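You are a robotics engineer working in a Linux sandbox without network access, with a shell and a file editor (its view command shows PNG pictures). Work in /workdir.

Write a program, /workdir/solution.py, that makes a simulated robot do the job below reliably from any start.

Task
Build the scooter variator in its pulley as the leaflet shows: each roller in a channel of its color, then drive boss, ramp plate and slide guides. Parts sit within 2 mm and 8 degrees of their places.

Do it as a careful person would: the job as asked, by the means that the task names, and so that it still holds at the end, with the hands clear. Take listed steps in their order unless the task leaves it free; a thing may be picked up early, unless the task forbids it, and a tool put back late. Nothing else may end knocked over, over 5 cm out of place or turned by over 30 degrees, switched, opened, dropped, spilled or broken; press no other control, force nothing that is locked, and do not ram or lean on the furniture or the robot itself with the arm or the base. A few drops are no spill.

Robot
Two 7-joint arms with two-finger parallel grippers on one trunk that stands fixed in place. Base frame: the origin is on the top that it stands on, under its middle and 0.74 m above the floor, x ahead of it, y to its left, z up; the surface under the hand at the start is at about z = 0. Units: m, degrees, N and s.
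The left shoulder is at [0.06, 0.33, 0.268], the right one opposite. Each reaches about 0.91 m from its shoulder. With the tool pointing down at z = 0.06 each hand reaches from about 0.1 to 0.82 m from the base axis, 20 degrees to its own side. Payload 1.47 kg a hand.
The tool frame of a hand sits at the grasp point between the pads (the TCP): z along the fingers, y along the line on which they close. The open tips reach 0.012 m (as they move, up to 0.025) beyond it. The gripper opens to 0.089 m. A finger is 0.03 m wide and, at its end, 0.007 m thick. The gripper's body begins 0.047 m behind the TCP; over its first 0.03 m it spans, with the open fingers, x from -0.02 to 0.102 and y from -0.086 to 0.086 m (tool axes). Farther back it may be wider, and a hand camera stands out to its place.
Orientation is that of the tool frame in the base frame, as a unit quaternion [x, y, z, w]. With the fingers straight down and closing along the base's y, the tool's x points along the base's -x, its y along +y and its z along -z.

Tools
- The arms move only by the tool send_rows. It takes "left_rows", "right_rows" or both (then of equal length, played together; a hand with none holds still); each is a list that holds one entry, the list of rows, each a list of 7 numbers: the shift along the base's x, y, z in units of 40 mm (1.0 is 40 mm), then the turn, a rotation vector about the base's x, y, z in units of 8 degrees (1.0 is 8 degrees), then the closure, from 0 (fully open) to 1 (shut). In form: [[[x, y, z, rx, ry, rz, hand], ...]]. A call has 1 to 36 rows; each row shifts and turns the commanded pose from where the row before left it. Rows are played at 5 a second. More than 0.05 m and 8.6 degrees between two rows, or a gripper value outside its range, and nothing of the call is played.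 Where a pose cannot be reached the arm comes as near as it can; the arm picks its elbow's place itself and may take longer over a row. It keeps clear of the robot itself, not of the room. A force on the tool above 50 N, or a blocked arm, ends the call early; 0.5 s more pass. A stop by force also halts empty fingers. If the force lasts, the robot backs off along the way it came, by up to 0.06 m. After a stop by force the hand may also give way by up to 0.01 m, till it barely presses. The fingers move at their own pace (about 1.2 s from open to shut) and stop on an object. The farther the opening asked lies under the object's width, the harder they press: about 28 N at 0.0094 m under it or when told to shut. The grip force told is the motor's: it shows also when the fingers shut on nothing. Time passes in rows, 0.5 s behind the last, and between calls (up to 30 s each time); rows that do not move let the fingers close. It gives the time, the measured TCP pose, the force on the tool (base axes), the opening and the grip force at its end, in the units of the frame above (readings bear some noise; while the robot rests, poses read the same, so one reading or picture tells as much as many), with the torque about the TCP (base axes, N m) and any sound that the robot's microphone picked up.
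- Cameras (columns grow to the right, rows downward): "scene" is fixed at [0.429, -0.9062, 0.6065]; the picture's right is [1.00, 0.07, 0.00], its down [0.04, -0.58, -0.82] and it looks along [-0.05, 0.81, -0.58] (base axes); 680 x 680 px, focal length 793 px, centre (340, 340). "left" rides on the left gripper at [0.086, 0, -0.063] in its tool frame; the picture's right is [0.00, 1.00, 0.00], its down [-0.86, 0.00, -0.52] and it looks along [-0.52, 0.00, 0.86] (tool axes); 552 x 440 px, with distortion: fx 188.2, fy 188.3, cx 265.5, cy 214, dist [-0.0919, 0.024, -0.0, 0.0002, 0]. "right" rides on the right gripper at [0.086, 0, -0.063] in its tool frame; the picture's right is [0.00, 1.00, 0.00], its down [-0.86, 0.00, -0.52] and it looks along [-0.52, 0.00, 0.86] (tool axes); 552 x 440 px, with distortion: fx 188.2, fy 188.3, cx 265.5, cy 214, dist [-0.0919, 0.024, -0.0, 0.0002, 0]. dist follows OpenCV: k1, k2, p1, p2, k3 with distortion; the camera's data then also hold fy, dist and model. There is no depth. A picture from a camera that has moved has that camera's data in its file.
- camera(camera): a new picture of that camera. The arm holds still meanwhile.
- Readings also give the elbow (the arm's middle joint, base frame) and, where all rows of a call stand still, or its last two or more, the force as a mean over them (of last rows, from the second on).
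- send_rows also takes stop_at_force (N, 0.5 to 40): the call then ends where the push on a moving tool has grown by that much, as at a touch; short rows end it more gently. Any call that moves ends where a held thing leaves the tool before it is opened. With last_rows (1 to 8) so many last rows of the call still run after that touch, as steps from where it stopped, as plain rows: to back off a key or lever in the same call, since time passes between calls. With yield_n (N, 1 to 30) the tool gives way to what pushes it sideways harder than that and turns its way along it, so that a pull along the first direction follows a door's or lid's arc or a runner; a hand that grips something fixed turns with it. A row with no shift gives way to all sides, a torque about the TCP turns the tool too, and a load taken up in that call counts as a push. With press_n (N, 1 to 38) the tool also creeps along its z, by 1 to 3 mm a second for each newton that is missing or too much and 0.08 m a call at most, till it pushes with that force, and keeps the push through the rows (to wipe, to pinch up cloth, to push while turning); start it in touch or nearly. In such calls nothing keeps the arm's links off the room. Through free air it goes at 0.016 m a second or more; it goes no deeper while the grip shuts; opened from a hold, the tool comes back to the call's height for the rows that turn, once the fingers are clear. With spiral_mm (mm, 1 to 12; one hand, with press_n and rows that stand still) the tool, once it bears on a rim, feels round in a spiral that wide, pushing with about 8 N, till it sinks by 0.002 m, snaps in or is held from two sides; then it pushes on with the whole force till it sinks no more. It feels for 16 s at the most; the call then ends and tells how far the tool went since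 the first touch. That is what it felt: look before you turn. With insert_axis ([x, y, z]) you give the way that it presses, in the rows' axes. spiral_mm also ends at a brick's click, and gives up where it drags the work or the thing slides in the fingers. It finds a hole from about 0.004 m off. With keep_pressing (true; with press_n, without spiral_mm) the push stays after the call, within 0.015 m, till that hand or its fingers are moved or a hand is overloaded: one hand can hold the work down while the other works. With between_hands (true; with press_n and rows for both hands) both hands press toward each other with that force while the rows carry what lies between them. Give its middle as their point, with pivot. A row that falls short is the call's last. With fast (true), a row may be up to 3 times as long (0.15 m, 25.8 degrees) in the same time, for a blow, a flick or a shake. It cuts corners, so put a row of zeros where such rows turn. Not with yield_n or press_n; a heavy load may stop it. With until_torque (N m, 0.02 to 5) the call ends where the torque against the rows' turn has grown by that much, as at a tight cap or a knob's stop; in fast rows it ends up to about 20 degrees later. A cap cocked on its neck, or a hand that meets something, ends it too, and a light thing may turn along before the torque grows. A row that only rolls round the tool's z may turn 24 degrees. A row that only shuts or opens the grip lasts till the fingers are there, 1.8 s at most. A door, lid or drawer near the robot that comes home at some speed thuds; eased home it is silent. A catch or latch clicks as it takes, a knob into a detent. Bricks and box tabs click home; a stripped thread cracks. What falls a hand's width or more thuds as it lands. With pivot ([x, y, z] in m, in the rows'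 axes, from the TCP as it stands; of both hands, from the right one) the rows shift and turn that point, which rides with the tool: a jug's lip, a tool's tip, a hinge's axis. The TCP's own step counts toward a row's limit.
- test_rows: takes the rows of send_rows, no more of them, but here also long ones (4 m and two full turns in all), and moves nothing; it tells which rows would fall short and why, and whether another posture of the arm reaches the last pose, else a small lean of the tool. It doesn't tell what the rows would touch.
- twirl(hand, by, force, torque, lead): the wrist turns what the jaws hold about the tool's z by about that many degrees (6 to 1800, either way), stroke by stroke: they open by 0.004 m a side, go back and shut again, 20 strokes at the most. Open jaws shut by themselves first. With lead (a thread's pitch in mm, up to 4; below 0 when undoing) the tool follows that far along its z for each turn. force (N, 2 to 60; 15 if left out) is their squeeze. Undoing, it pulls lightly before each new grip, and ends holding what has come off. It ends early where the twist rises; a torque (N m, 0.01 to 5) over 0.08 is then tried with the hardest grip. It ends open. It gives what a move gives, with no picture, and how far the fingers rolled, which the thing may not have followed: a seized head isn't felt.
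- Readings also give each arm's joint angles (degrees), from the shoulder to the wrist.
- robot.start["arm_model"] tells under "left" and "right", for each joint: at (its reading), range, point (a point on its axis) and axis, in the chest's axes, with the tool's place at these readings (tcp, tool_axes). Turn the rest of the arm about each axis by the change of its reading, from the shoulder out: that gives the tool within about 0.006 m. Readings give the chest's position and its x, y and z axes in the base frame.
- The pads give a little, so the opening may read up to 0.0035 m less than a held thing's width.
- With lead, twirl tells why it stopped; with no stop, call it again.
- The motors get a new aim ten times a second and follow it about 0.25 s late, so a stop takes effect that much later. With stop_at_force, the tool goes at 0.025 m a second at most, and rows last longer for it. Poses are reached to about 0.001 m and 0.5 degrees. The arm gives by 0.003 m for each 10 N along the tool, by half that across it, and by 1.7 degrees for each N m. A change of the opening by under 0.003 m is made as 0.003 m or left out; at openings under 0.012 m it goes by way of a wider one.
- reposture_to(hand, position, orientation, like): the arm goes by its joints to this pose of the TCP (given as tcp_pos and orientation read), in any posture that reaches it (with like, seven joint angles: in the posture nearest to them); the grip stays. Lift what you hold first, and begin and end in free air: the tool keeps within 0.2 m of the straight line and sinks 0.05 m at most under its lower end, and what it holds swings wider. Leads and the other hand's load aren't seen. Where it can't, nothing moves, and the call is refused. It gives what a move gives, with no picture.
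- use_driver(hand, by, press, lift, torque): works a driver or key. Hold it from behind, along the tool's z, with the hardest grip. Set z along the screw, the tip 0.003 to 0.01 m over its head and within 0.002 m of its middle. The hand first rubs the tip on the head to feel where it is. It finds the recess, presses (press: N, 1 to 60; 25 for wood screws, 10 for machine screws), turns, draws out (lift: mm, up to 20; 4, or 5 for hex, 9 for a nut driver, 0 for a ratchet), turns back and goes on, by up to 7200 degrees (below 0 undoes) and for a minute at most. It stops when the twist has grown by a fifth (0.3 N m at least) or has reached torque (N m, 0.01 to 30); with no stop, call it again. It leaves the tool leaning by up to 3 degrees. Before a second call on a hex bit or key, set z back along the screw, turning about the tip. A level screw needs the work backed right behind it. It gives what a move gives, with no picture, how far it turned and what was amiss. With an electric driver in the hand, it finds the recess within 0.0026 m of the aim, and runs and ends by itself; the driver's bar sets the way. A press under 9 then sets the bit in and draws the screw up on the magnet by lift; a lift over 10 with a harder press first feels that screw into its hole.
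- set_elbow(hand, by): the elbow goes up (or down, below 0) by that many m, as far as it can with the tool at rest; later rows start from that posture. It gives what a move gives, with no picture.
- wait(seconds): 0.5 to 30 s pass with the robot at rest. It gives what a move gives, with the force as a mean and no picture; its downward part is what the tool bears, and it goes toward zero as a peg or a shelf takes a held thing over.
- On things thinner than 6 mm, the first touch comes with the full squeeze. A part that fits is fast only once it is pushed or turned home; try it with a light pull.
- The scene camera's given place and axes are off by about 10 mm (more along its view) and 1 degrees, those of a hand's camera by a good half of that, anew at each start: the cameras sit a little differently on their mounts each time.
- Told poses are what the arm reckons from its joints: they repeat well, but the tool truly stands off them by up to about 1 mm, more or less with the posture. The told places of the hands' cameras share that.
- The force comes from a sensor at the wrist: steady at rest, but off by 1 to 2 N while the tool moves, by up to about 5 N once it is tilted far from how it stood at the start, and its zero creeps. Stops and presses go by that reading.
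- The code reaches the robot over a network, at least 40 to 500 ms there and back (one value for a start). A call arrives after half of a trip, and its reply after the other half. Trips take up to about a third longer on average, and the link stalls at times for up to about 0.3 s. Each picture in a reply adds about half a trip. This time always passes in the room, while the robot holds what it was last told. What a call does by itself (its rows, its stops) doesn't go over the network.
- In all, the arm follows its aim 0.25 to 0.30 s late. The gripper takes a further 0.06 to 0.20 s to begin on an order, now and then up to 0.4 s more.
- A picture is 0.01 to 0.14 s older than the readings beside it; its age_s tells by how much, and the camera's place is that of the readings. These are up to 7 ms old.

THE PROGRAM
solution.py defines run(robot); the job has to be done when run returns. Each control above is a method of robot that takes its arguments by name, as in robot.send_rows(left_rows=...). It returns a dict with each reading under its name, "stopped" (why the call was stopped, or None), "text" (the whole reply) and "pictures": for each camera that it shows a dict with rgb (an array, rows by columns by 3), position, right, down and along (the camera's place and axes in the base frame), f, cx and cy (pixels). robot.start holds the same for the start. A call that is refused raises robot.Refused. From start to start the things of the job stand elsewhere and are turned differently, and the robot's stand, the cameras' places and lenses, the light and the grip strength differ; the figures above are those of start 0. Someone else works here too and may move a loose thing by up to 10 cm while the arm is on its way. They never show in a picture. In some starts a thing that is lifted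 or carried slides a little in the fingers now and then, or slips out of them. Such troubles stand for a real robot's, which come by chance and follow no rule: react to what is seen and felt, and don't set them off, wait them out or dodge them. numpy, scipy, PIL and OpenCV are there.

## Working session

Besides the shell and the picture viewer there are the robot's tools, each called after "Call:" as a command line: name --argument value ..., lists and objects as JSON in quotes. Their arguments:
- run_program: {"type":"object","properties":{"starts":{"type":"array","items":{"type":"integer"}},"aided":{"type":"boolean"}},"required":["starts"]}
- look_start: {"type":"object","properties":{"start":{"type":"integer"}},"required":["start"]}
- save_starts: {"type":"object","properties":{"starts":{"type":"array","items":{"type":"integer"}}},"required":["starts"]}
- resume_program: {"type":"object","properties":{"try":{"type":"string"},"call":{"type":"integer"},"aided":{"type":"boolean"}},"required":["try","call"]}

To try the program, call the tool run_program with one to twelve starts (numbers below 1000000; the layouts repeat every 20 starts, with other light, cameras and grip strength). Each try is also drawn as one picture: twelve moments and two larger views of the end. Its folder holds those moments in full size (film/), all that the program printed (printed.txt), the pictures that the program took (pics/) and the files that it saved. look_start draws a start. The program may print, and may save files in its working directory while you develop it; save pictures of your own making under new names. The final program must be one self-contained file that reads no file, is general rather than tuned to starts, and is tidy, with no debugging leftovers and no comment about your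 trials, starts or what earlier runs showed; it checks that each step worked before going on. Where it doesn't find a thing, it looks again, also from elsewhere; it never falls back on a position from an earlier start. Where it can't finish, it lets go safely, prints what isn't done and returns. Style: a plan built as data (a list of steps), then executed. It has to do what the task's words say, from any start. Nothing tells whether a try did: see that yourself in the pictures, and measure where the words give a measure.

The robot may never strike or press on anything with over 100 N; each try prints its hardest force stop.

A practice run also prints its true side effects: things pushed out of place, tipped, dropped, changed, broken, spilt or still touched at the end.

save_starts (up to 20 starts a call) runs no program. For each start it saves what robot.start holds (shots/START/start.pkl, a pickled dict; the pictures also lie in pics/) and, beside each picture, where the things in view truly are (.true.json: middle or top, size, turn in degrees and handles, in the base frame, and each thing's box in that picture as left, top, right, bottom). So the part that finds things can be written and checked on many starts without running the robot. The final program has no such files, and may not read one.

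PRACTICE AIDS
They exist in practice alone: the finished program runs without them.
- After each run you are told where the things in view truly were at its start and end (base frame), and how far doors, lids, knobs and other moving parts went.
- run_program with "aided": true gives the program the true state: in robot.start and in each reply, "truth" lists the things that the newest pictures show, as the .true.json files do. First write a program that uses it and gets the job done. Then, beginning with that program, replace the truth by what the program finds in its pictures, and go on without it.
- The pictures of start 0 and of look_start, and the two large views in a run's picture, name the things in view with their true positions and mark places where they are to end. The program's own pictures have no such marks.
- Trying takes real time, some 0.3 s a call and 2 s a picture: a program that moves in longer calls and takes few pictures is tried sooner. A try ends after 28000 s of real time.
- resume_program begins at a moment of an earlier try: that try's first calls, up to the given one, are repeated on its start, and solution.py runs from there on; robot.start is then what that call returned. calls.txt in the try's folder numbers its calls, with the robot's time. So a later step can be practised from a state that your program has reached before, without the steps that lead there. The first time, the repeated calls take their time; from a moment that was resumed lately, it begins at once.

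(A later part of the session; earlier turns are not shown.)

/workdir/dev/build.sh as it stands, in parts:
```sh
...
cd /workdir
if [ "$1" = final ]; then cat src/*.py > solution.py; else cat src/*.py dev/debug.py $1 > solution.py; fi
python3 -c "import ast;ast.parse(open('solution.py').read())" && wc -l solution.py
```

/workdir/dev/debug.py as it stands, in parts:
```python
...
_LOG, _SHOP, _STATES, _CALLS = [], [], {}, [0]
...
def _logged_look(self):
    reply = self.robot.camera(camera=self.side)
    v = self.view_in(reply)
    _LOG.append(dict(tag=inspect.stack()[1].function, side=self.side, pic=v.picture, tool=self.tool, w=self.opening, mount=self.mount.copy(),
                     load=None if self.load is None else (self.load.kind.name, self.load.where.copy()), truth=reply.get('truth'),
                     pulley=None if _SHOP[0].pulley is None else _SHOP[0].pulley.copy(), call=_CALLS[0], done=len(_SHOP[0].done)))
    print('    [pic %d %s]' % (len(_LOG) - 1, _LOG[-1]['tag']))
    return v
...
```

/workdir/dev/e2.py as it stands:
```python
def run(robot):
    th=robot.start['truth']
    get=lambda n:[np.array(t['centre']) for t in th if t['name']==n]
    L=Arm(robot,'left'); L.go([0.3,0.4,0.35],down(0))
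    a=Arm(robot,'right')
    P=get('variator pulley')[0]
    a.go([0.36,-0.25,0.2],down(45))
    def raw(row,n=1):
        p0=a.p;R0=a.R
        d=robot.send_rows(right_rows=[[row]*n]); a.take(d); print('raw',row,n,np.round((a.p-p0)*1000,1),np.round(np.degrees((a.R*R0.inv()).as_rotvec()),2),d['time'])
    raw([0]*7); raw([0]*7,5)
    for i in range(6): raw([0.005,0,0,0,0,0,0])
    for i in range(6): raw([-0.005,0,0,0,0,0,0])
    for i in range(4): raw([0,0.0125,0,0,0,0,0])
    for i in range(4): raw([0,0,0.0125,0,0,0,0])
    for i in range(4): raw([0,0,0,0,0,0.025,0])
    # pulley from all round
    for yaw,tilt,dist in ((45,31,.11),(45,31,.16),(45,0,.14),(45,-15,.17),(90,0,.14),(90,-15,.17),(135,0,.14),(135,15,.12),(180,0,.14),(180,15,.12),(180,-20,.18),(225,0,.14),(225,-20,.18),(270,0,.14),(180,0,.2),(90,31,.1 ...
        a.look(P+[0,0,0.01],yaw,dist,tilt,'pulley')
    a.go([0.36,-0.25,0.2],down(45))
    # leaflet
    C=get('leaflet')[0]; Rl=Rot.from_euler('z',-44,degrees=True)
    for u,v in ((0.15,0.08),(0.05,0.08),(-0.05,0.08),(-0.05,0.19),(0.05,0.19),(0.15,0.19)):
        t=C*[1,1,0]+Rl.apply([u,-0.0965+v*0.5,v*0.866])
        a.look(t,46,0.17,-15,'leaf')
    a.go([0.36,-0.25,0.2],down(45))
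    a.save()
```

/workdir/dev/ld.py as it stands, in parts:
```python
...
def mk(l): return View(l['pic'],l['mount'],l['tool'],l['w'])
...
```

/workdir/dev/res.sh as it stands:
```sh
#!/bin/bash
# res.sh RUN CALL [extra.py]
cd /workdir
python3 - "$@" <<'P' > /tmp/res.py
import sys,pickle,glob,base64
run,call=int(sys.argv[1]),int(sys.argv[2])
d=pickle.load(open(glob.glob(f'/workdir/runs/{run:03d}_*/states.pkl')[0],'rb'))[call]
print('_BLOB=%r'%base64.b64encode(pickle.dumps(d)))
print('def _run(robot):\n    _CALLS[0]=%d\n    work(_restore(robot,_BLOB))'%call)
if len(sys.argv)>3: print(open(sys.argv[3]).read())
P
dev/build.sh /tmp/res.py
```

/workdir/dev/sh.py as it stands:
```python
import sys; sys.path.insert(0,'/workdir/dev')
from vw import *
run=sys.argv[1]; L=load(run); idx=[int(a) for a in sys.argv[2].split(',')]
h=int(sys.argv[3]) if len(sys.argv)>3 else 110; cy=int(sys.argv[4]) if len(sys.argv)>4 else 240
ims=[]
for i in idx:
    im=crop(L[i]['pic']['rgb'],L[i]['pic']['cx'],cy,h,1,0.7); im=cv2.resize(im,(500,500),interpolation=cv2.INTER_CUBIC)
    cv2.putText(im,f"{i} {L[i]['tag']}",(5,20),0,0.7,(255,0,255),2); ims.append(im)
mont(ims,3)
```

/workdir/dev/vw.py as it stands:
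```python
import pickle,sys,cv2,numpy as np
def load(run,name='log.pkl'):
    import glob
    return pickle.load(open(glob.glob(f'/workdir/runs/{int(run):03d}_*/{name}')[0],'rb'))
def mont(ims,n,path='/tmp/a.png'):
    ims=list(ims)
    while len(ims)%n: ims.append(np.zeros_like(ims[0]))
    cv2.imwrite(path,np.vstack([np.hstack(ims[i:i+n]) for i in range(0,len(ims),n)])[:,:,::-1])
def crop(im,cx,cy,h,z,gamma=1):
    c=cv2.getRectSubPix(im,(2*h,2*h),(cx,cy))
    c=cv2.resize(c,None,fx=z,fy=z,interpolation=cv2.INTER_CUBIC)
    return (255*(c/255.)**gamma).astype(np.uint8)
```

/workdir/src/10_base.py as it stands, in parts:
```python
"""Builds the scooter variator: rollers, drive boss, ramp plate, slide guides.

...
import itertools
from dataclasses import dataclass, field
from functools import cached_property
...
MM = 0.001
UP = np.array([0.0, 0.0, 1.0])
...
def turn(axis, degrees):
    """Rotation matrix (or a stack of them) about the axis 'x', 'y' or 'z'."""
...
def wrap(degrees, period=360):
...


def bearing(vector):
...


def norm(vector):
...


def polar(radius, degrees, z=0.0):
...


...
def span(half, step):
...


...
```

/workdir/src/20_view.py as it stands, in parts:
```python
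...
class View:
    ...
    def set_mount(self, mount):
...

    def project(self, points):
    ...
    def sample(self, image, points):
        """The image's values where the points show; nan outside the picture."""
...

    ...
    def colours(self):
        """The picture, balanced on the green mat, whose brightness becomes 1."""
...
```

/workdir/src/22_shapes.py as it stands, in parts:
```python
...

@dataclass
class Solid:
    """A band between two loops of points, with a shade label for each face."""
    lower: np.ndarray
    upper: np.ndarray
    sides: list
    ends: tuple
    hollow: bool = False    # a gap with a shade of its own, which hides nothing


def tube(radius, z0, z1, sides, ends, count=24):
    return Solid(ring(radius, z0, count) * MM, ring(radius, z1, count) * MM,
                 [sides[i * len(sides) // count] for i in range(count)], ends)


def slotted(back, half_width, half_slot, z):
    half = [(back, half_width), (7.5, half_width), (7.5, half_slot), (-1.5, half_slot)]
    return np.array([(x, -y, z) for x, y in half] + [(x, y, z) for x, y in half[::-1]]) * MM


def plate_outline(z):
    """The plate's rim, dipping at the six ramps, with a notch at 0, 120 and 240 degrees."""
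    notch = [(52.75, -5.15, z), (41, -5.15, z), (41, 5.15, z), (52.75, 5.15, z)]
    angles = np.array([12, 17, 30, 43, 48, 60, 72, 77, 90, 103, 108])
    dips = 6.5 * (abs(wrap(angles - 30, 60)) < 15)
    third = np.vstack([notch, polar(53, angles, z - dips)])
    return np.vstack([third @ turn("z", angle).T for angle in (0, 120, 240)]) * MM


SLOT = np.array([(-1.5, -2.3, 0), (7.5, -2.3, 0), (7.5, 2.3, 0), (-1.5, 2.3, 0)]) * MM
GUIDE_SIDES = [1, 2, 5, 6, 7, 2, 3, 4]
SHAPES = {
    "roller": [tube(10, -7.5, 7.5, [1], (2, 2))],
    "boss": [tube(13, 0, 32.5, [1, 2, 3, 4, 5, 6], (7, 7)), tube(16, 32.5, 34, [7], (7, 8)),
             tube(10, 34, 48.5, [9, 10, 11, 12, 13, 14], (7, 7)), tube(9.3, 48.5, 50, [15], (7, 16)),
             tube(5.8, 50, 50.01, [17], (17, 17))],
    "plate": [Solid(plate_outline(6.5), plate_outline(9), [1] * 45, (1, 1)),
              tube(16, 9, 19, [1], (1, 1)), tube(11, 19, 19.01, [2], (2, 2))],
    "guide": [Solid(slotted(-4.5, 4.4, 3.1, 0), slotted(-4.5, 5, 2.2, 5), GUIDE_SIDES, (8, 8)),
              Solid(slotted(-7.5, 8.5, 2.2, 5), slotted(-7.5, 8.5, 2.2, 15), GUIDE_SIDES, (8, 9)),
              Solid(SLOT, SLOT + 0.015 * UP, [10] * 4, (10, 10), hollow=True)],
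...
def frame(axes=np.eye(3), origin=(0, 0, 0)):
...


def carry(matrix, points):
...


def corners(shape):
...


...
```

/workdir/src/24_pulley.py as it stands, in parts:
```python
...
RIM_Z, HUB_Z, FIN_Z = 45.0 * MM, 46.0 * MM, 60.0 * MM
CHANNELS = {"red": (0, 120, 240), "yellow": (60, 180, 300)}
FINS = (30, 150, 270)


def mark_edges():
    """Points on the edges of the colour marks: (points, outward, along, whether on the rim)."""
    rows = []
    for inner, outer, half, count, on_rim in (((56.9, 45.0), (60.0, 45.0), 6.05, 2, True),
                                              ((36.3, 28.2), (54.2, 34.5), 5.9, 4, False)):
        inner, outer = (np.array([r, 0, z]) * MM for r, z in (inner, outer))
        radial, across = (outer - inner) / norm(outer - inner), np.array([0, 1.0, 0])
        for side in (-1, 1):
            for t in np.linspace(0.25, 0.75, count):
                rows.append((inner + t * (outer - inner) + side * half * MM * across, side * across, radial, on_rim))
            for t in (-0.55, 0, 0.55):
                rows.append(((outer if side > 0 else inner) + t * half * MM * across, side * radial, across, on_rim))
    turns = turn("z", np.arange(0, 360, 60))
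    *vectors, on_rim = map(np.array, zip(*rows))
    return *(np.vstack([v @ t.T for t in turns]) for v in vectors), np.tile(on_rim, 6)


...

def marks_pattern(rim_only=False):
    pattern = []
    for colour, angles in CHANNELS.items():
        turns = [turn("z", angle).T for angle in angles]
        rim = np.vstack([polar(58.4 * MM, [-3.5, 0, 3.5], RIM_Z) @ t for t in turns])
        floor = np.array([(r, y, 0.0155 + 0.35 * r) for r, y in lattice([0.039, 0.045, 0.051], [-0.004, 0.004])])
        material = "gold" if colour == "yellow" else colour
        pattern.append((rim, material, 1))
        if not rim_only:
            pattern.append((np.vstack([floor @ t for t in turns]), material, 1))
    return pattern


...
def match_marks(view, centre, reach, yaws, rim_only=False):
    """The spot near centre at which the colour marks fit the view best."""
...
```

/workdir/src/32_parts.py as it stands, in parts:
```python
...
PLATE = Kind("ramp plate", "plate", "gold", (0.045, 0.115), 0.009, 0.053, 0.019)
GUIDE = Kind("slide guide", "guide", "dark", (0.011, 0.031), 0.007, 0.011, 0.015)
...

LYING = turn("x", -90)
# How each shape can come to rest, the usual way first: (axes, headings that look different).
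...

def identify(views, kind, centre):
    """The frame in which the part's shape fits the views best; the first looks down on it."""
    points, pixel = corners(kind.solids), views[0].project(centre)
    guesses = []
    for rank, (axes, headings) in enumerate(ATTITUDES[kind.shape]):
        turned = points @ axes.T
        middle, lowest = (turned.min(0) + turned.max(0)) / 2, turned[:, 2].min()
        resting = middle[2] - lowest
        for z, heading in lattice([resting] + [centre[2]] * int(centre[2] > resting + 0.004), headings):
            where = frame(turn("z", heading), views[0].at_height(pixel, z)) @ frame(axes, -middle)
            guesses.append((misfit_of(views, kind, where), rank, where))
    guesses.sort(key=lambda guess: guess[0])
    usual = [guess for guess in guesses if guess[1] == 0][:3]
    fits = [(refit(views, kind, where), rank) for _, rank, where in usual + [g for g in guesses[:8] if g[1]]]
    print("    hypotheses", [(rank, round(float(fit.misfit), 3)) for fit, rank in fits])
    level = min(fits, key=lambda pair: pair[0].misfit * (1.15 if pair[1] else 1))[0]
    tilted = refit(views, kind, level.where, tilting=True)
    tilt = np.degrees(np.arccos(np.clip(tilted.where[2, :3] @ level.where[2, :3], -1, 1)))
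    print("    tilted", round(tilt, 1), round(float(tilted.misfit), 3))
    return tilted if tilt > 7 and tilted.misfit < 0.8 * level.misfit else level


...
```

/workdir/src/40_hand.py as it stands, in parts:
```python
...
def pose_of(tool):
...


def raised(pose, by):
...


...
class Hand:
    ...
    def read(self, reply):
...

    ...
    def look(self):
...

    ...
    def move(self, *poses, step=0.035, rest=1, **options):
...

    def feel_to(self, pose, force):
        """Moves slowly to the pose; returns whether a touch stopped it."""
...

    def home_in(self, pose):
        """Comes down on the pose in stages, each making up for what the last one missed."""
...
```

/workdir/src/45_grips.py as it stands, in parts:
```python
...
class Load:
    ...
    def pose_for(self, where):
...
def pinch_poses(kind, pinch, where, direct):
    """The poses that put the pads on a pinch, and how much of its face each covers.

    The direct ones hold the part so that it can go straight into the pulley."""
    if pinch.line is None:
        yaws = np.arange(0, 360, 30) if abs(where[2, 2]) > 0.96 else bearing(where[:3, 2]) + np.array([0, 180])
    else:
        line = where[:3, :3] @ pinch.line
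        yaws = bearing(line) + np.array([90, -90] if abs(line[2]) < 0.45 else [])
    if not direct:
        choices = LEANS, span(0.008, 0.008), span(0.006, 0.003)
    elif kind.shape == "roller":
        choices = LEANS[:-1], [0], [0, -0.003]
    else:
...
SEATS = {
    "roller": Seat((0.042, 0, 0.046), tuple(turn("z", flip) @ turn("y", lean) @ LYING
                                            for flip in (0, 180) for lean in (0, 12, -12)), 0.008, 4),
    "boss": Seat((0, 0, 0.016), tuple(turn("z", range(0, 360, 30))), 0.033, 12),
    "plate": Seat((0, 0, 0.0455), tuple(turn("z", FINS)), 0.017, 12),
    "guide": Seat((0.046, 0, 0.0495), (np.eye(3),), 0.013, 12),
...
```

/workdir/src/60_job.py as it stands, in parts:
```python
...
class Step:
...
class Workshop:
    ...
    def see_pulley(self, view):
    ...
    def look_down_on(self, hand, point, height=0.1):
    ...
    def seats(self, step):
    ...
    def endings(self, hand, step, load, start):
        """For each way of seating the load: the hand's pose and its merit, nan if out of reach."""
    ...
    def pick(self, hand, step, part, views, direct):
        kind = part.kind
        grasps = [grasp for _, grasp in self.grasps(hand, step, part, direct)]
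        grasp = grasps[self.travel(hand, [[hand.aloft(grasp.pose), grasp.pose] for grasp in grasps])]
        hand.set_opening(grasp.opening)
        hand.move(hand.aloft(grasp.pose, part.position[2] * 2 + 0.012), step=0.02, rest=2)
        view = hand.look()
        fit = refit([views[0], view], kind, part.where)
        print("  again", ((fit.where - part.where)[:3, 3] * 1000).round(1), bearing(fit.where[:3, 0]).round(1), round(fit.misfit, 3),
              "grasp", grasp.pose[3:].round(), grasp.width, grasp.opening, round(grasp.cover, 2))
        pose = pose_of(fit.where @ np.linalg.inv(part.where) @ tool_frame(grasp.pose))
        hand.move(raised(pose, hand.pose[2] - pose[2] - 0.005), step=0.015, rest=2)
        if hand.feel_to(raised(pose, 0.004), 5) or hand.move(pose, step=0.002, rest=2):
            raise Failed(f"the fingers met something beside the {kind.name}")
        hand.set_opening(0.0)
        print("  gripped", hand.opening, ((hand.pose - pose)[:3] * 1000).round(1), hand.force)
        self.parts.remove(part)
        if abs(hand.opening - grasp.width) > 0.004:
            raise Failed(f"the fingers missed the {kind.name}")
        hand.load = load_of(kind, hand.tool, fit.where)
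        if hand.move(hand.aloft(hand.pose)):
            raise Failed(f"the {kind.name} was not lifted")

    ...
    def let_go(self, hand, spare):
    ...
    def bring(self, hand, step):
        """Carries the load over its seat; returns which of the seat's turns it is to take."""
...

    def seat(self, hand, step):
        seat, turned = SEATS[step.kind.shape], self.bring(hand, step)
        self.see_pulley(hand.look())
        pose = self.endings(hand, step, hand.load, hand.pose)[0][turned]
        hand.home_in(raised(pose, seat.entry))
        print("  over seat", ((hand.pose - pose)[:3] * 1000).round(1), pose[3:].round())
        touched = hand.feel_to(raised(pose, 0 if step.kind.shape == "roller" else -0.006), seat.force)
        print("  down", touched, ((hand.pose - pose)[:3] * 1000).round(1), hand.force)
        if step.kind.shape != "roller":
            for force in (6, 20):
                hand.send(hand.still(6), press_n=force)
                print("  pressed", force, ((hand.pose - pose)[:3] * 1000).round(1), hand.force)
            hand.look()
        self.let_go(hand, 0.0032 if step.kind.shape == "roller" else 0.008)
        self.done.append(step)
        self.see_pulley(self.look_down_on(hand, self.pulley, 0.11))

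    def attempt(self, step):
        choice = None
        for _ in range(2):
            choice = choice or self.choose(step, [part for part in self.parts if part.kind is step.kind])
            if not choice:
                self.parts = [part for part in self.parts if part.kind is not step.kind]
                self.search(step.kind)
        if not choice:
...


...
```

View /tmp/a.png

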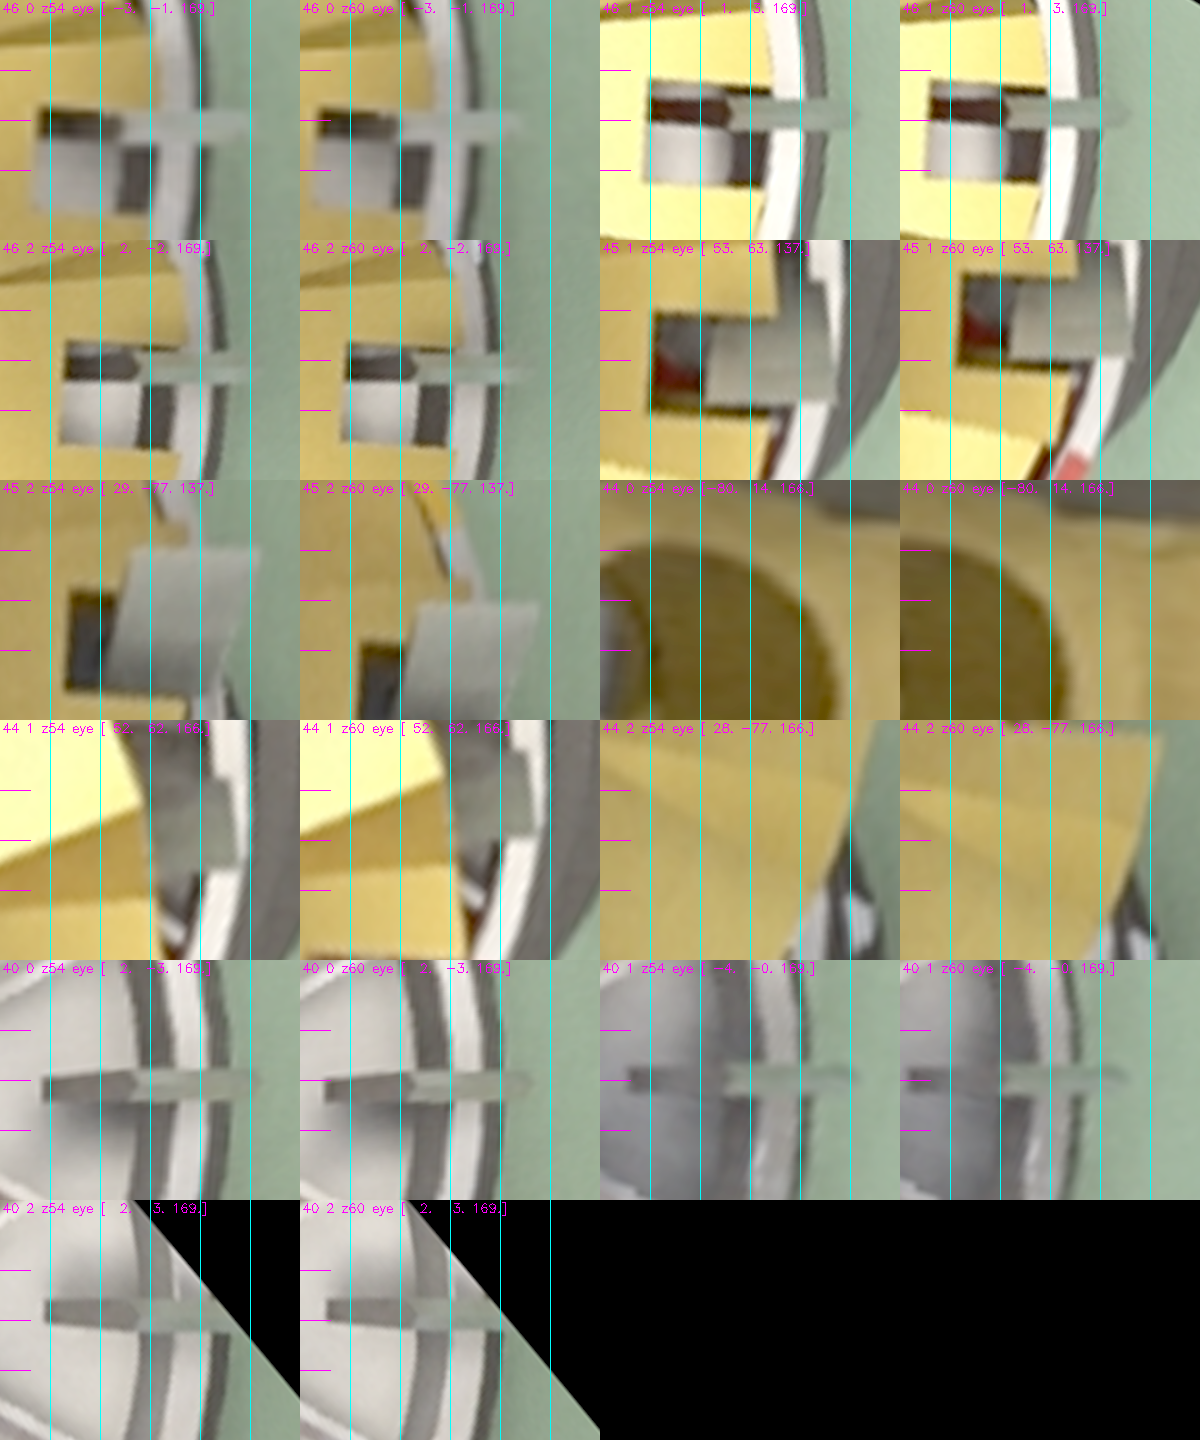

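```bash
cd /workdir; python3 - <<'P'
import re
s=open('src/24_pulley.py').read()
a=s.index('def mark_edges():'); b=s.index('def marks_pattern(')
new='''@dataclass
class Edges:
    """Points at which a warm colour ends, with the ways out of that colour and along its edge."""
    points: np.ndarray
    outward: np.ndarray
    along: np.ndarray

    @classmethod
    def repeated(cls, rows, angles):
        return cls(*(np.vstack([np.array(vectors, float) @ t.T for t in turn("z", angles)]) for vectors in zip(*rows)))

    def find(self, view, where, reach):
        """Where they show, near their expected places: (whether each does, pixels, normals)."""
        points = carry(where, self.points)
        pixels = view.project(points)
        along, outward = (view.project(carry(where, self.points + 1e-4 * way)) - pixels
                          for way in (self.along, self.outward))
        normals = along[:, ::-1] * [1, -1] / norm(along)[:, None].clip(1e-9)
        normals *= np.sign((normals * outward).sum(1))[:, None]
        offsets = span(reach + 0.75, 0.25)
        line = pixels[:, None] + normals[:, None] * offsets[:, None]
        warmth = view.colours[..., 0] - view.colours[..., 2]
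        profile = map_coordinates(warmth, [line[..., 1], line[..., 0]], order=3, prefilter=False)
        fall, offsets = profile[:, :-4] - profile[:, 4:], offsets[2:-2]
        peak = fall[:, 1:-1].argmax(1) + 1
        before, top, after = (fall[np.arange(len(peak)), peak + k] for k in (-1, 0, 1))
        found = offsets[peak] + 0.125 * (before - after) / np.minimum(before - 2 * top + after, -1e-9)
        shows = (top >= np.maximum(before, after)) & (top > 0.05) & (view.sample(view.clear, points) > 0)
        return shows, pixels + normals * found[:, None], normals


def mark_edges(inner, outer, half_width, count):
    """The edges of a colour mark that runs from one (radius, z) to another."""
    inner, outer = (np.array([r, 0, z]) * MM for r, z in (inner, outer))
    radial, across = (outer - inner) / norm(outer - inner), np.array([0, 1.0, 0])
    for side in (-1, 1):
        for t in np.linspace(0.25, 0.75, count):
            yield inner + t * (outer - inner) + side * half_width * MM * across, side * across, radial
        for t in (-0.55, 0, 0.55):
            yield (outer if side > 0 else inner) + t * half_width * MM * across, side * radial, across


def plate_edges():
    """The edges of the plate's flat top in and between its notches."""
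    radial, across = np.eye(3)[:2]
    for side in (-1, 1):
        for r in np.linspace(41.5, 51, 7):
            yield np.array([r, side * NOTCH_HALF_WIDTH, 9]) * MM, -side * across, radial
        for y in (1, 2.3, 3.6):
            yield np.array([NOTCH_END, side * y, 9]) * MM, radial, across
        for angle in side * np.array([8.5, 12.5]), 60 + side * np.array([2.5, 7.5]):
            yield from zip(polar(53, angle, 9) * MM, polar(1, angle), polar(1, angle + 90))


MARKS = Edges.repeated([*mark_edges((56.9, 45.0), (60.0, 45.0), 6.05, 2),
                        *mark_edges((36.3, 28.2), (54.2, 34.5), 5.9, 4)], range(0, 360, 60))
PLATE_EDGES = Edges.repeated(list(plate_edges()), (0, 120, 240))


def pulley_frame(spot):
    """spot is (x, y, yaw of a red channel, height offset)."""
    return frame(turn("z", spot[2]), [spot[0], spot[1], spot[3]])


def hidden_in_pulley(eye, points):
    """Which points the pulley's own rim, hub or walls hide from the eye (in its frame)."""
    ways = (eye - points) / norm(eye - points)[:, None]
    path = points[:, None] + ways[:, None] * np.arange(0.004, 0.04, 0.001)[:, None]
    radius, z = norm(path[..., :2]), path[..., 2]
    aside = abs(radius * np.sin(np.radians(wrap(bearing(path), 60))))
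    walls = (abs(aside - 0.0095) < 0.002) & (z < 0.0345 + 0.13 * radius) & (radius < 0.06)
    return (walls | ((z < HUB_Z) & ((radius < 0.021) | (abs(radius - 0.058) < 0.003)))).any(1)


def fit_pulley(views, spots, mount=None, rim_only=False):
    """Refines the pulley's spot, starting from one guess for each view.

    With a mount, that is refined too and set on the views. Returns (spot, mount, the number
    of edges per view that agree)."""
    spot, calibrating = np.mean(spots, 0), mount is not None
    scale = np.array([MM, MM, 1, MM] + [MM, MM, MM, 1, 1, 1] * calibrating)
    origin = np.r_[spot[:3], 0, np.zeros(6 * calibrating)]
    leeway = np.array([50, 50, 50, 0.01 if calibrating else 1.0] + [10, 10, 10, 2, 2, 2] * calibrating)
    values = (np.r_[spot, mount if calibrating else []] - origin) / scale
    on_rim = MARKS.points[:, 2] > RIM_Z - MM

    def errors(values):
        now = origin + values * scale
        points = carry(pulley_frame(now[:4]), MARKS.points)
        result = []
        for view, (shows, pixels, normals) in zip(views, edges):
            if calibrating:
                view.set_mount(now[4:])
            result.append(((view.project(points) - pixels) * normals).sum(1)[shows])
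        return np.concatenate(result + [0.3 * values / leeway])

    for reach in (2.5, 1.5, 1.25):
        edges = [MARKS.find(view, pulley_frame(guess), reach) for view, guess in zip(views, spots)]
        for view, guess, (shows, _, _) in zip(views, spots, edges):
            eye = carry(np.linalg.inv(pulley_frame(guess)), view.position)
            shows &= on_rim if rim_only else on_rim | ~hidden_in_pulley(eye, MARKS.points)
        values = least_squares(errors, values, loss="soft_l1", f_scale=0.15).x
        agreeing = (abs(errors(values)[:-len(values)]) < 0.5).sum() / len(views)
        now = origin + values * scale
        spots = [now[:4]] * len(views)
    return now[:4], now[4:], agreeing


def fit_plate(view, where):
    """Refines the frame of a level plate by its notches. Returns it and how many edges agree."""
    eye = carry(np.linalg.inv(where), view.position)
    wall_shows = ((eye - PLATE_EDGES.points) * PLATE_EDGES.outward).sum(1) > 0
    edges = replace(PLATE_EDGES, points=PLATE_EDGES.points - 0.0025 * UP * wall_shows[:, None])

    def moved(values):
        return where @ frame(turn("z", values[2]), [values[0] * MM, values[1] * MM, 0])

    def errors(values):
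        misses = ((view.project(carry(moved(values), edges.points)) - pixels) * normals).sum(1)
        return np.r_[misses[shows], values / 30]

    fits = []
    for yaw in (0, -5, 5):
        values = np.array([0.0, 0.0, yaw])
        for reach in (5, 2.5, 1.5):
            shows, pixels, normals = edges.find(view, moved(values), reach)
            values = least_squares(errors, values, loss="soft_l1", f_scale=0.2).x
        fits.append((moved(values), (abs(errors(values)[:-3]) < 0.6).sum()))
    return max(fits, key=lambda fit: fit[1])


'''
open('src/24_pulley.py','w').write(s[:a]+new+s[b:])
s=open('src/10_base.py').read().replace('import dataclass, field','import dataclass, field, replace'); open('src/10_base.py','w').write(s)
s=open('src/22_shapes.py').read()
s=s.replace('notch = [(52.75, -5.15, z), (41, -5.15, z), (41, 5.15, z), (52.75, 5.15, z)]','notch = [(r, side * NOTCH_HALF_WIDTH, z) for r, side in ((52.75, -1), (NOTCH_END, -1), (NOTCH_END, 1), (52.75, 1))]')
s=s.replace('@dataclass\nclass Solid:','NOTCH_END, NOTCH_HALF_WIDTH = 40.0, 5.3     # in mm, like all figures of the shapes\n\n\n@dataclass\nclass Solid:')
s=s.replace('(7.5, half_slot), (-1.5, half_slot)]','(7.5, half_slot), (-0.8, half_slot)]').replace('[(-1.5, -2.3, 0), (7.5, -2.3, 0), (7.5, 2.3, 0), (-1.5, 2.3, 0)]','[(-0.8, -2.3, 0), (7.5, -2.3, 0), (7.5, 2.3, 0), (-0.8, 2.3, 0)]')
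s=s.replace('slotted(-4.5, 4.4, 3.1, 0), slotted(-4.5, 5, 2.2, 5)','slotted(-4.7, 4.4, 3.1, 0), slotted(-5.5, 5.1, 2.2, 5)')
open('src/22_shapes.py','w').write(s)
P
python3 - <<'P'
exec(open('/workdir/dev/ld.py').read())
for run,idx in ((15,(44,45,46,50,51,52,56,57,58,62,63,64)),(11,(36,37,38,43,44,45,52,53,54,64,65,66))):
  L=load(run)
  for i in idx:
    l=L[i]; v=mk(l); t=[t for t in l['truth'] if t['name']=='ramp plate'][0]; tp=[t for t in l['truth'] if t['name']=='variator pulley'][0]
    spot,fit=match_marks(v,l['pulley'],0.002,l['pulley'][2]+span(6,3),True); spot,_,ag=fit_pulley([v],[spot],rim_only=True)
    W=pulley_frame(spot)@frame(turn('z',30),(0,0,0.0455))
    if l['load'] and l['load'][0]=='ramp plate': W=l['tool']@l['load'][1]
    t0=time.time(); F,n=fit_plate(v,W); 
    eye=carry(np.linalg.inv(F),v.position); ws=((eye - PLATE_EDGES.points) * PLATE_EDGES.outward).sum(1) > 0
    E=replace(PLATE_EDGES, points=PLATE_EDGES.points - 0.0025 * UP * ws[:, None]); sh,px,nr=E.find(v,F,1.5); res=((px-v.project(carry(F,E.points)))*nr).sum(1)
    k=np.tile(np.array(([0]*7+[1]*3+[2]*4)*2),3)
    print(run,i,l['tag'],'pulley',(spot*[1e3,1e3,1,1e3]).round(1),ag,'plate-pulley',((F[:2,3]-spot[:2])*1e3).round(2),round(wrap(bearing(F[:3,0])-spot[2]-30,120),2),n,int((v.sample(v.clear,carry(F,E.points))>0).sum()),'truth',wrap(t['yaw']-tp['yaw'],120),t['tilt'],'res',[round(float(np.median(res[sh&(k==j)])),2) if (sh&(k==j)).any() else None for j in range(3)])
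P
```

```text
15 44 seat pulley [306.1 149.4  31.1  -0.3] 30.0 plate-pulley [ 2.07 -0.71] -3.57 41 75 truth -3.0 0 res [-0.06, 0.84, 0.72]
15 45 seat pulley [306.4 148.9  30.8  -0.3] 41.0 plate-pulley [ 1.09 -0.35] -3.28 32 76 truth -4.0 0 res [0.03, 1.21, 0.39]
15 46 look_down_on pulley [306.1 148.6  30.8  -0.5] 43.0 plate-pulley [ 0.25 -0.67] -3.46 60 80 truth -4.0 0 res [-0.06, -0.28, -0.86]
15 50 seat pulley [306.1 148.6  30.7  -0.1] 26.0 plate-pulley [ 0.6  -0.12] -3.21 28 36 truth -4.0 0 res [-0.01, -0.41, -0.09]
15 51 seat pulley [306.1 149.4  28.3  -0.7] 19.0 plate-pulley [0. 0.] 0.0 0 21 truth -4.0 9 res [None, None, None]
15 52 look_down_on pulley [306.4 149.6  28.2  -0.5] 50.0 plate-pulley [0.1  0.03] -3.13 43 72 truth -3.0 0 res [-0.14, -0.08, -0.95]
15 56 seat pulley [306.4 149.1  28.2  -0.3] 26.0 plate-pulley [-0.41 -0.19] -3.1 25 36 truth -3.0 0 res [-0.06, -0.38, -0.07]
15 57 seat pulley [306.5 149.1  29.   -0.3] 20.0 plate-pulley [0. 0.] 0.0 0 20 truth -2.0 8 res [None, None, None]
15 58 look_down_on pulley [305.9 148.8  29.1  -0.4] 50.0 plate-pulley [1.3  0.53] -4.22 30 80 truth -3.0 0 res [-0.1, 0.03, -0.8]
15 62 seat pulley [306.1 149.6  29.1  -0.1] 29.0 plate-pulley [ 0.7  -0.37] -2.94 25 36 truth -3.0 0 res [0.56, -0.21, -0.08]
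15 63 seat pulley [306.8 149.2  28.8  -0.5] 18.0 plate-pulley [0. 0.] 0.0 0 20 truth -2.0 9 res [None, None, None]
15 64 look_down_on pulley [306.4 149.   29.4  -0.2] 40.0 plate-pulley [ 0.92 -0.52] 4.87 18 70 truth -2.0 0 res [0.01, -0.31, 0.04]
11 36 bring pulley [305.7 149.9  33.   -0.2] 36.0 plate-pulley [-0.22  0.19] -0.29 62 76 truth 0.0 0 res [-0.22, -0.14, -0.4]
11 37 seat pulley [305.8 150.1  32.9  -0.2] 39.0 plate-pulley [ 0.65 -0.74] -1.32 39 76 truth -1.0 0 res [-0.22, 0.54, -0.11]
11 38 seat pulley [305.7 150.   33.   -0.4] 55.0 plate-pulley [ 1.32 -0.81] -1.06 46 84 truth -1.0 0 res [-0.22, 0.18, -0.67]
11 43 bring pulley [305.8 149.7  33.   -0.2] 56.0 plate-pulley [-0.08 -1.13] -1.31 53 81 truth -1.0 0 res [-0.17, -0.01, -0.83]
11 44 seat pulley [305.4 149.8  32.9  -0.3] 52.0 plate-pulley [-0.08 -1.12] -1.26 57 81 truth -1.0 0 res [-0.28, -0.07, -0.95]
11 45 seat pulley [305.7 149.8  33.   -0.1] 60.0 plate-pulley [-0.17 -1.01] -1.13 45 84 truth -1.0 0 res [-0.41, 0.17, -0.77]
11 52 bring pulley [305.9 149.9  33.   -0.3] 56.0 plate-pulley [ 0.52 -0.82] -1.35 46 82 truth -1.0 0 res [-0.26, -0.19, -0.96]
11 53 seat pulley [306.  150.   32.9  -0.5] 50.0 plate-pulley [ 0.39 -0.86] -1.22 37 82 truth -1.0 0 res [-0.32, 0.02, -0.94]
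11 54 seat pulley [305.9 150.   32.9  -0.3] 58.0 plate-pulley [ 0.4  -0.89] -1.3 25 84 truth -1.0 0 res [-0.47, 0.11, -1.0]
11 64 bring pulley [305.5 150.2  33.1  -0.2] 29.0 plate-pulley [ 0.6  -1.46] -1.27 28 36 truth -1.0 0 res [0.21, -0.64, -0.04]
11 65 seat pulley [305.7 150.7  32.9  -0.3] 20.0 plate-pulley [ 0.15 -0.01] 0.0 1 21 truth -1.0 2 res [None, None, None]
11 66 seat pulley [305.9 150.3  33.1  -0.1] 43.0 plate-pulley [ 1.37 -1.75] -0.94 21 84 truth -1.0 0 res [0.1, -0.44, -0.29]
```

```bash
cd /workdir; python3 - <<'P'
s=open('src/24_pulley.py').read()
s=s.replace('yield from zip(polar(53, angle, 9) * MM','yield from zip(polar(52.5, angle, 9) * MM')
s=s.replace('def marks_pattern(','''def notch_offsets(spot, plate):
    """For each fin, how far the plate's notch lies from its place there: (outward, sideways)."""
    notches = carry(np.linalg.inv(pulley_frame(spot)) @ plate, polar(GUIDE_RADIUS, (0, 120, 240)))
    offsets = {fin: (notches @ turn("z", fin))[:, :2] - [GUIDE_RADIUS, 0] for fin in FINS}
    return {fin: min(three, key=norm) for fin, three in offsets.items()}


def marks_pattern(''')
s=s.replace('FINS = (30, 150, 270)','FINS, GUIDE_RADIUS = (30, 150, 270), 46.0 * MM')
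open('src/24_pulley.py','w').write(s)
s=open('src/22_shapes.py').read().replace('40.0, 5.3 ','40.0, 5.35 '); open('src/22_shapes.py','w').write(s)
s=open('src/45_grips.py').read()
s=s.replace('yaws = np.arange(0, 360, 30) if abs(where[2, 2]) > 0.96 else bearing(where[:3, 2]) + np.array([0, 180])',
 'upright = abs(where[2, 2]) > 0.96\n        yaws = bearing(where[:3, 0 if upright else 2]) + np.arange(0, 360, 30 if upright else 180)')
open('src/45_grips.py','w').write(s)
s=open('src/32_parts.py').read()
s=s.replace('def identify(','''def rested(kind, where):
    """The frame, moved down or up onto the mat or the rollers' rest if it is near one of them."""
    lowest = carry(where, corners(kind.solids))[:, 2].min()
    gap = min((lowest - z for z in ((0.0, REST_Z) if kind.shape == "roller" else (0.0,))), key=abs)
    return frame(origin=-gap * UP) @ where if gap < 0.004 else where


def identify(''')
s=s.replace('LYING = turn("x", -90)','LYING, REST_Z = turn("x", -90), 0.010')
open('src/32_parts.py','w').write(s)
s=open('src/60_job.py').read()
s=s.replace('''        pose = pose_of(fit.where @ np.linalg.inv(part.where)''','''        fit.where = rested(kind, fit.where)
        pose = pose_of(fit.where @ np.linalg.inv(part.where)''')
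a=s.index('    def seat(self, hand, step):'); b=s.index('    def attempt(')
s=s[:a]+'''    def seat_plate(self, hand, step, turned):
        for height in (SEATS["plate"].entry, 0.0, 0.0, 0.0, None):
            view = hand.look()
            self.see_pulley(view)
            plate, agreeing = fit_plate(view, hand.tool @ hand.load.where)
            offsets = np.array(list(notch_offsets(self.pulley, plate).values()))
            print("  plate", agreeing, (offsets * 1000).round(2).tolist(), (plate[2, 3] * 1000).round(1))
            hand.load.where = np.linalg.inv(hand.tool) @ plate
            if height is None or (height == 0 and abs(offsets).max() < 0.0006):
                return
            pose = self.endings(hand, step, hand.load, hand.pose)[0][turned]
            if height:
                hand.home_in(raised(pose, height))
            else:
                hand.move(raised(pose, 0.005), rest=2)
            touched = hand.feel_to(pose, 6)
            print("  down", touched, ((hand.pose - pose) * [1000, 1000, 1000, 1, 1]).round(1), hand.force)

    def seat_guide(self, hand, step, turned):
        view = hand.look()
        self.see_pulley(view)
        plate, agreeing = fit_plate(view, self.seats(Step(PLATE))[0])
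        outward, sideways = notch_offsets(self.pulley, plate)[step.angle]
        print("  notch", agreeing, round(outward * 1000, 2), round(sideways * 1000, 2))
        seat = self.seats(step)[0]
        def at(*offset):
            return hand.load.pose_for(seat @ frame(origin=offset))
        def show(tag, touched):
            print("   ", tag, touched, (carry(np.linalg.inv(seat) @ hand.tool, hand.load.where[:3, 3]) * 1000).round(1), (hand.force @ seat[:3, :3]).round(1))
        hand.home_in(at(-0.001, 0, 0.013)); show("A", None)
        show("B", hand.feel_to(at(-0.001, 0, 0.007), 4))
        show("C", hand.feel_to(at(0.002, 1.5 * sideways, 0.0065), 4))
        show("D", hand.feel_to(at(0.0015, 1.5 * sideways, 0.003), 8))
        show("E", hand.feel_to(at(0.0005, 0, 0.0003), 8))
        hand.look()

    def seat(self, hand, step):
        seat, turned = SEATS[step.kind.shape], self.bring(hand, step)
        if step.kind is PLATE:
            self.done.append(step)
            self.seat_plate(hand, step, turned)
        elif step.kind is GUIDE:
            self.seat_guide(hand, step, turned)
        else:
            self.see_pulley(hand.look())
            pose = self.endings(hand, step, hand.load, hand.pose)[0][turned]
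            hand.home_in(raised(pose, seat.entry))
            touched = hand.feel_to(pose, seat.force)
            print("  down", touched, ((hand.pose - pose)[:3] * 1000).round(1), hand.force)
        self.let_go(hand, 0.0032 if step.kind.shape == "roller" else 0.008)
        self.done.append(step)
        if step.kind is GUIDE:
            hand.look()
        view = self.look_down_on(hand, self.pulley, 0.11)
        self.see_pulley(view)
        if self.covered:
            plate, agreeing = fit_plate(view, self.seats(Step(PLATE))[0])
            print("  overhead plate", agreeing, (np.array(list(notch_offsets(self.pulley, plate).values())) * 1000).round(2).tolist())

'''+s[b:]
open('src/60_job.py','w').write(s)
s=open('dev/debug.py').read()
s=s.replace("""    print('    [pic %d %s]' % (len(_LOG) - 1, _LOG[-1]['tag']))""","""    note = ''
    if reply.get('truth') and _LOG[-1]['tag'] in ('seat_guide', 'seat_plate', 'seat', 'review', 'check_guide') :
        P = [t for t in reply['truth'] if t['name'] == 'variator pulley']
        for t in reply['truth']:
            if P and t['name'] in ('slide guide', 'ramp plate') and t['centre'][2] > 0.04:
                d = np.subtract(t['centre'], P[0]['centre'])
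                note += ' %s r%.1f z%.0f tilt%d yaw%d;' % (t['name'][-5:], norm(d[:2]) * 1e3, t['centre'][2] * 1e3, t['tilt'], wrap(t['yaw'] - P[0]['yaw'] - 30 * (t['name'] == 'slide guide'), 120))
    print('    [pic %d %s]' % (len(_LOG) - 1, _LOG[-1]['tag']) + note)""")
open('dev/debug.py','w').write(s)
P
dev/res.sh 15 232
```

```text
1557 solution.py
```

Call:
resume_program --try "015_start10" --call 232 --aided true

```text
start 10: the program ran to its end; ended at 526 s after 139 calls; force stops 0; side effects: none; picture: runs/019_start10/film.png
truly, at the start (base frame, m): red roller middle [0.316, 0.417, 0.02], turned -106.0 degrees; yellow roller middle [0.302, 0.367, 0.02], turned -106.0 degrees; red roller middle [0.287, 0.317, 0.02], turned -106.0 degrees; yellow roller middle [0.368, 0.402, 0.02], turned -106.0 degrees; red roller middle [0.354, 0.352, 0.02], turned -106.0 degrees; yellow roller middle [0.339, 0.302, 0.02], turned -106.0 degrees; drive boss middle [0.421, 0.181, 0.025], turned 178.0 degrees; ramp plate middle [0.385, -0.177, 0.01], turned 11.0 degrees; slide guide middle [0.398, 0.046, 0.008], turned -16.0 degrees; slide guide middle [0.162, -0.129, 0.008], turned -151.0 degrees; slide guide middle [0.313, 0.028, 0.008], turned -66.0 degrees; roller rest middle [0.328, 0.359, 0.007], turned -106.0 degrees; variator pulley middle [0.305, 0.15, 0.035], turned -90.0 degrees; leaflet middle [0.617, 0.094, 0.133], turned -89.0 degrees
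truly, at the end (base frame, m): drive boss middle [0.306, 0.149, 0.041], turned 179.0 degrees; ramp plate middle [0.306, 0.149, 0.055], turned 32.0 degrees; slide guide middle [0.327, 0.19, 0.056], turned 62.0 degrees; slide guide middle [0.33, 0.11, 0.056], turned -58.0 degrees; slide guide middle [0.26, 0.148, 0.056], turned -178.0 degrees; variator pulley middle [0.305, 0.149, 0.035], turned -88.0 degrees; roller rest middle [0.328, 0.359, 0.007], turned -106.0 degrees; leaflet middle [0.617, 0.094, 0.133], turned -89.0 degrees
   E False [0.3 0.1 0.9] [0.3 0.2 0.7]
    [pic 18 seat_guide] plate r1.0 z55 tilt0 yaw0; guide r46.1 z56 tilt0 yaw0; guide r44.0 z57 tilt0 yaw0;
    [pic 19 seat] plate r1.0 z55 tilt0 yaw0; guide r46.1 z56 tilt0 yaw0; guide r45.0 z56 tilt0 yaw0;
    [pic 20 look_down_on]
  pulley [-1.2  -0.23  0.14 -0.17] 0.83 50.0
  overhead plate 35 [[0.09, -0.16], [-0.4, 0.38], [0.31, 0.53]]
slide guide at 270 degrees
    [state at call 337, cpu 10]
  choices [(np.float64(3.0), [0.16, -0.13], 'left', True), (np.float64(1.7), [0.16, -0.13], 'right', True), (np.float64(1.4), [0.32, 0.28], 'left', True)]
    [pic 21 look_down_on]
    [pic 22 examine]
    hypotheses [(0, 0.082), (0, 0.082), (0, 0.139), (1, 0.114), (5, 0.211), (1, 0.112), (3, 0.217)]
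    tilted 0.1 0.081
  examined [ 163.4 -130.1    8. ] 0.2 [ 162.3 -129.5   -0.1] -150.1 up [0. 0. 1.] 0.082
  choices [(np.float64(4.7), [0.16, -0.13], 'left', True), (np.float64(3.3), [0.16, -0.13], 'right', True), (np.float64(1.0), [0.16, -0.13], 'left', False)]
    [pic 23 pick]
  again [ 0.1 -0.1 -1.1] -150.0 0.096 grasp [30.  0.] 0.017 0.031 0.67
  gripped 0.0167 [0.2 0.1 0.7] [ 0.5 -0.7  0.7]
    [pic 24 seat_guide] plate r1.0 z55 tilt0 yaw0; guide r46.1 z56 tilt0 yaw0; guide r46.6 z79 tilt0 yaw0; guide r45.0 z56 tilt0 yaw0;
  pulley [ 0.64  0.47 -0.1   0.33] 0.4 29.0
  notch 19 1.2 0.79
    A None [-0.9  0.3 13.5] [0.7 0.2 0.4]
    B False [-0.7 -0.9  6.5] [ 0.5 -0.1  0.6]
    [call 361 stop] stopped in row 2 (left hand): the force on the tool changed by as much as was asked; the commanded pose now lies on the row's line, as far along as the tool got
    C True [0.6 0.9 6.5] [-0.9  0.1  1. ]
    [call 362 stop] stopped in row 2 (left hand): the force on the tool changed by as much as was asked; the commanded pose now lies on the row's line, as far along as the tool got
    D True [0.3 0.9 5.5] [-1.8 -1.   2.1]
    [call 363 stop] stopped in row 2 (left hand): the force on the tool changed by as much as was asked; the commanded pose now lies on the row's line, as far along as the tool got
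    E True [0.4 1.  5.4] [-2.  -1.   2.5]
    [pic 25 seat_guide] plate r1.0 z55 tilt0 yaw0; guide r46.5 z56 tilt0 yaw0; guide r46.3 z63 tilt0 yaw-1; guide r45.0 z56 tilt0 yaw0;
    [pic 26 seat] plate r1.0 z55 tilt0 yaw0; guide r46.5 z56 tilt0 yaw0; guide r46.3 z56 tilt0 yaw0; guide r45.0 z56 tilt0 yaw0;
    [pic 27 look_down_on]
  pulley [ 0.37 -0.84  1.04 -0.27] 0.7 41.0
  overhead plate 26 [[0.08, 3.89], [-0.54, 4.03], [-0.1, 4.5]]
```

```bash
cd /workdir; cut -c1-170 runs/019_start10/printed.txt | grep -v "state at\|choices\|hypoth\|tilted\|examine\|pic.*pick\|pic.*look_d" | head -60; python3 dev/sh.py 19 3,4,5,10,11,12,18,25,26 90 215
```

```text
ramp plate
  again [ 0.  -0.   0.1] 41.3 0.18 grasp [41.  0.] 0.032 0.046 0.83
  gripped 0.0309 [ 0.7 -0.  -0.1] [-0.3 -0.5  0.6]
    [pic 3 seat_plate] plate r1.4 z82 tilt0 yaw0;
  pulley [-0.17  0.22  0.08 -0.12] 0.56 35.0
  plate 59 [[-0.92, -1.32], [-0.48, 1.12], [1.4, -0.48]] 72.8
  down False [-0.  -0.4  0.5  0.1  0.1] [ 0.5 -0.6 -1.9]
    [pic 4 seat_plate] plate r1.0 z55 tilt1 yaw1;
  pulley [-0.08 -0.14 -0.07  0.28] 0.61 40.0
  plate 45 [[-0.37, 0.29], [-0.2, 1.25], [0.55, 0.62]] 45.5
  down False [-0.2 -0.5  0.1 -0.3 -0.1] [ 0.2 -0.5 -2.3]
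    [pic 5 seat_plate] plate r0.0 z55 tilt1 yaw0;
  pulley [-0.1   0.25 -0.02 -0.03] 0.61 39.0
  plate 50 [[-0.24, -0.12], [0.22, -0.09], [0.01, -0.5]] 45.4
  pulley [-0.02 -0.47  0.04 -0.27] 0.8 50.0
  overhead plate 73 [[0.48, -0.25], [-0.44, -0.32], [-0.04, 0.52]]
slide guide at 30 degrees
  again [-0.1  0.1 -1.1] -14.9 0.125 grasp [165.   0.] 0.017 0.031 0.67
  gripped 0.0173 [-0.   0.4  0.1] [ 0.4 -0.7  0.3]
    [pic 10 seat_guide] plate r1.0 z55 tilt0 yaw0; guide r44.4 z80 tilt0 yaw-1;
  pulley [-0.39 -0.19 -0.19  0.28] 0.65 26.0
  notch 27 1.75 -0.03
    A None [-1.2 -0.  12.8] [-0.2 -0.3  0.3]
    B False [-0.6 -0.3  7.3] [-0.1 -0.4  0.2]
    C False [ 1.5 -0.2  6.4] [-0.4  0.3  1.2]
    D False [ 1.3 -0.1  2.7] [-0.1 -0.4  0.6]
    E False [0.6 0.3 0.5] [ 0.4 -0.8  0.2]
    [pic 11 seat_guide] plate r0.0 z55 tilt0 yaw-1; guide r45.3 z57 tilt0 yaw-1;
    [pic 12 seat] plate r0.0 z55 tilt0 yaw-1; guide r46.1 z56 tilt0 yaw0;
  pulley [ 0.76  0.7  -0.26 -0.16] 0.8 50.0
  overhead plate 56 [[0.17, -0.19], [-0.18, -0.18], [0.01, 0.12]]
slide guide at 150 degrees
  again [-0.1 -0.1 -0.2] -67.1 0.104 grasp [113.   0.] 0.017 0.031 0.67
  gripped 0.0167 [ 0.  -0.1  0.5] [0.3 0.  1. ]
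    [pic 17 seat_guide] plate r0.0 z55 tilt0 yaw-1; guide r46.1 z56 tilt0 yaw0; guide r45.0 z79 tilt1 yaw0;
  pulley [ 0.42 -0.3   0.04  0.22] 0.61 25.0
  notch 27 1.38 0.08
    A None [-1.3  0.  13.1] [0.1 0.4 0. ]
    B False [-0.7 -0.1  6.9] [0.1 0.6 0.2]
    C False [2.6 0.1 6.9] [-0.7  0.2  0.6]
    D False [1.2 0.1 2.9] [-0.7  0.7  0.2]
    E False [0.3 0.1 0.9] [0.3 0.2 0.7]
    [pic 18 seat_guide] plate r1.0 z55 tilt0 yaw0; guide r46.1 z56 tilt0 yaw0; guide r44.0 z57 tilt0 yaw0;
    [pic 19 seat] plate r1.0 z55 tilt0 yaw0; guide r46.1 z56 tilt0 yaw0; guide r45.0 z56 tilt0 yaw0;
  pulley [-1.2  -0.23  0.14 -0.17] 0.83 50.0
  overhead plate 35 [[0.09, -0.16], [-0.4, 0.38], [0.31, 0.53]]
slide guide at 270 degrees
  again [ 0.1 -0.1 -1.1] -150.0 0.096 grasp [30.  0.] 0.017 0.031 0.67
  gripped 0.0167 [0.2 0.1 0.7] [ 0.5 -0.7  0.7]
    [pic 24 seat_guide] plate r1.0 z55 tilt0 yaw0; guide r46.1 z56 tilt0 yaw0; guide r46.6 z79 tilt0 yaw0; guide r45.0 z56 tilt0 yaw0;
  pulley [ 0.64  0.47 -0.1   0.33] 0.4 29.0
  notch 19 1.2 0.79
    A None [-0.9  0.3 13.5] [0.7 0.2 0.4]
    B False [-0.7 -0.9  6.5] [ 0.5 -0.1  0.6]
    [call 361 stop] stopped in row 2 (left hand): the force on the tool changed by as much as was asked; the commanded pose now lies on the row's line, as far along as th
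    C True [0.6 0.9 6.5] [-0.9  0.1  1. ]
    [call 362 stop] stopped in row 2 (left hand): the force on the tool changed by as much as was asked; the commanded pose now lies on the row's line, as far along as th
    D True [0.3 0.9 5.5] [-1.8 -1.   2.1]
    [call 363 stop] stopped in row 2 (left hand): the force on the tool changed by as much as was asked; the commanded pose now lies on the row's line, as far along as th
    E True [0.4 1.  5.4] [-2.  -1.   2.5]
```

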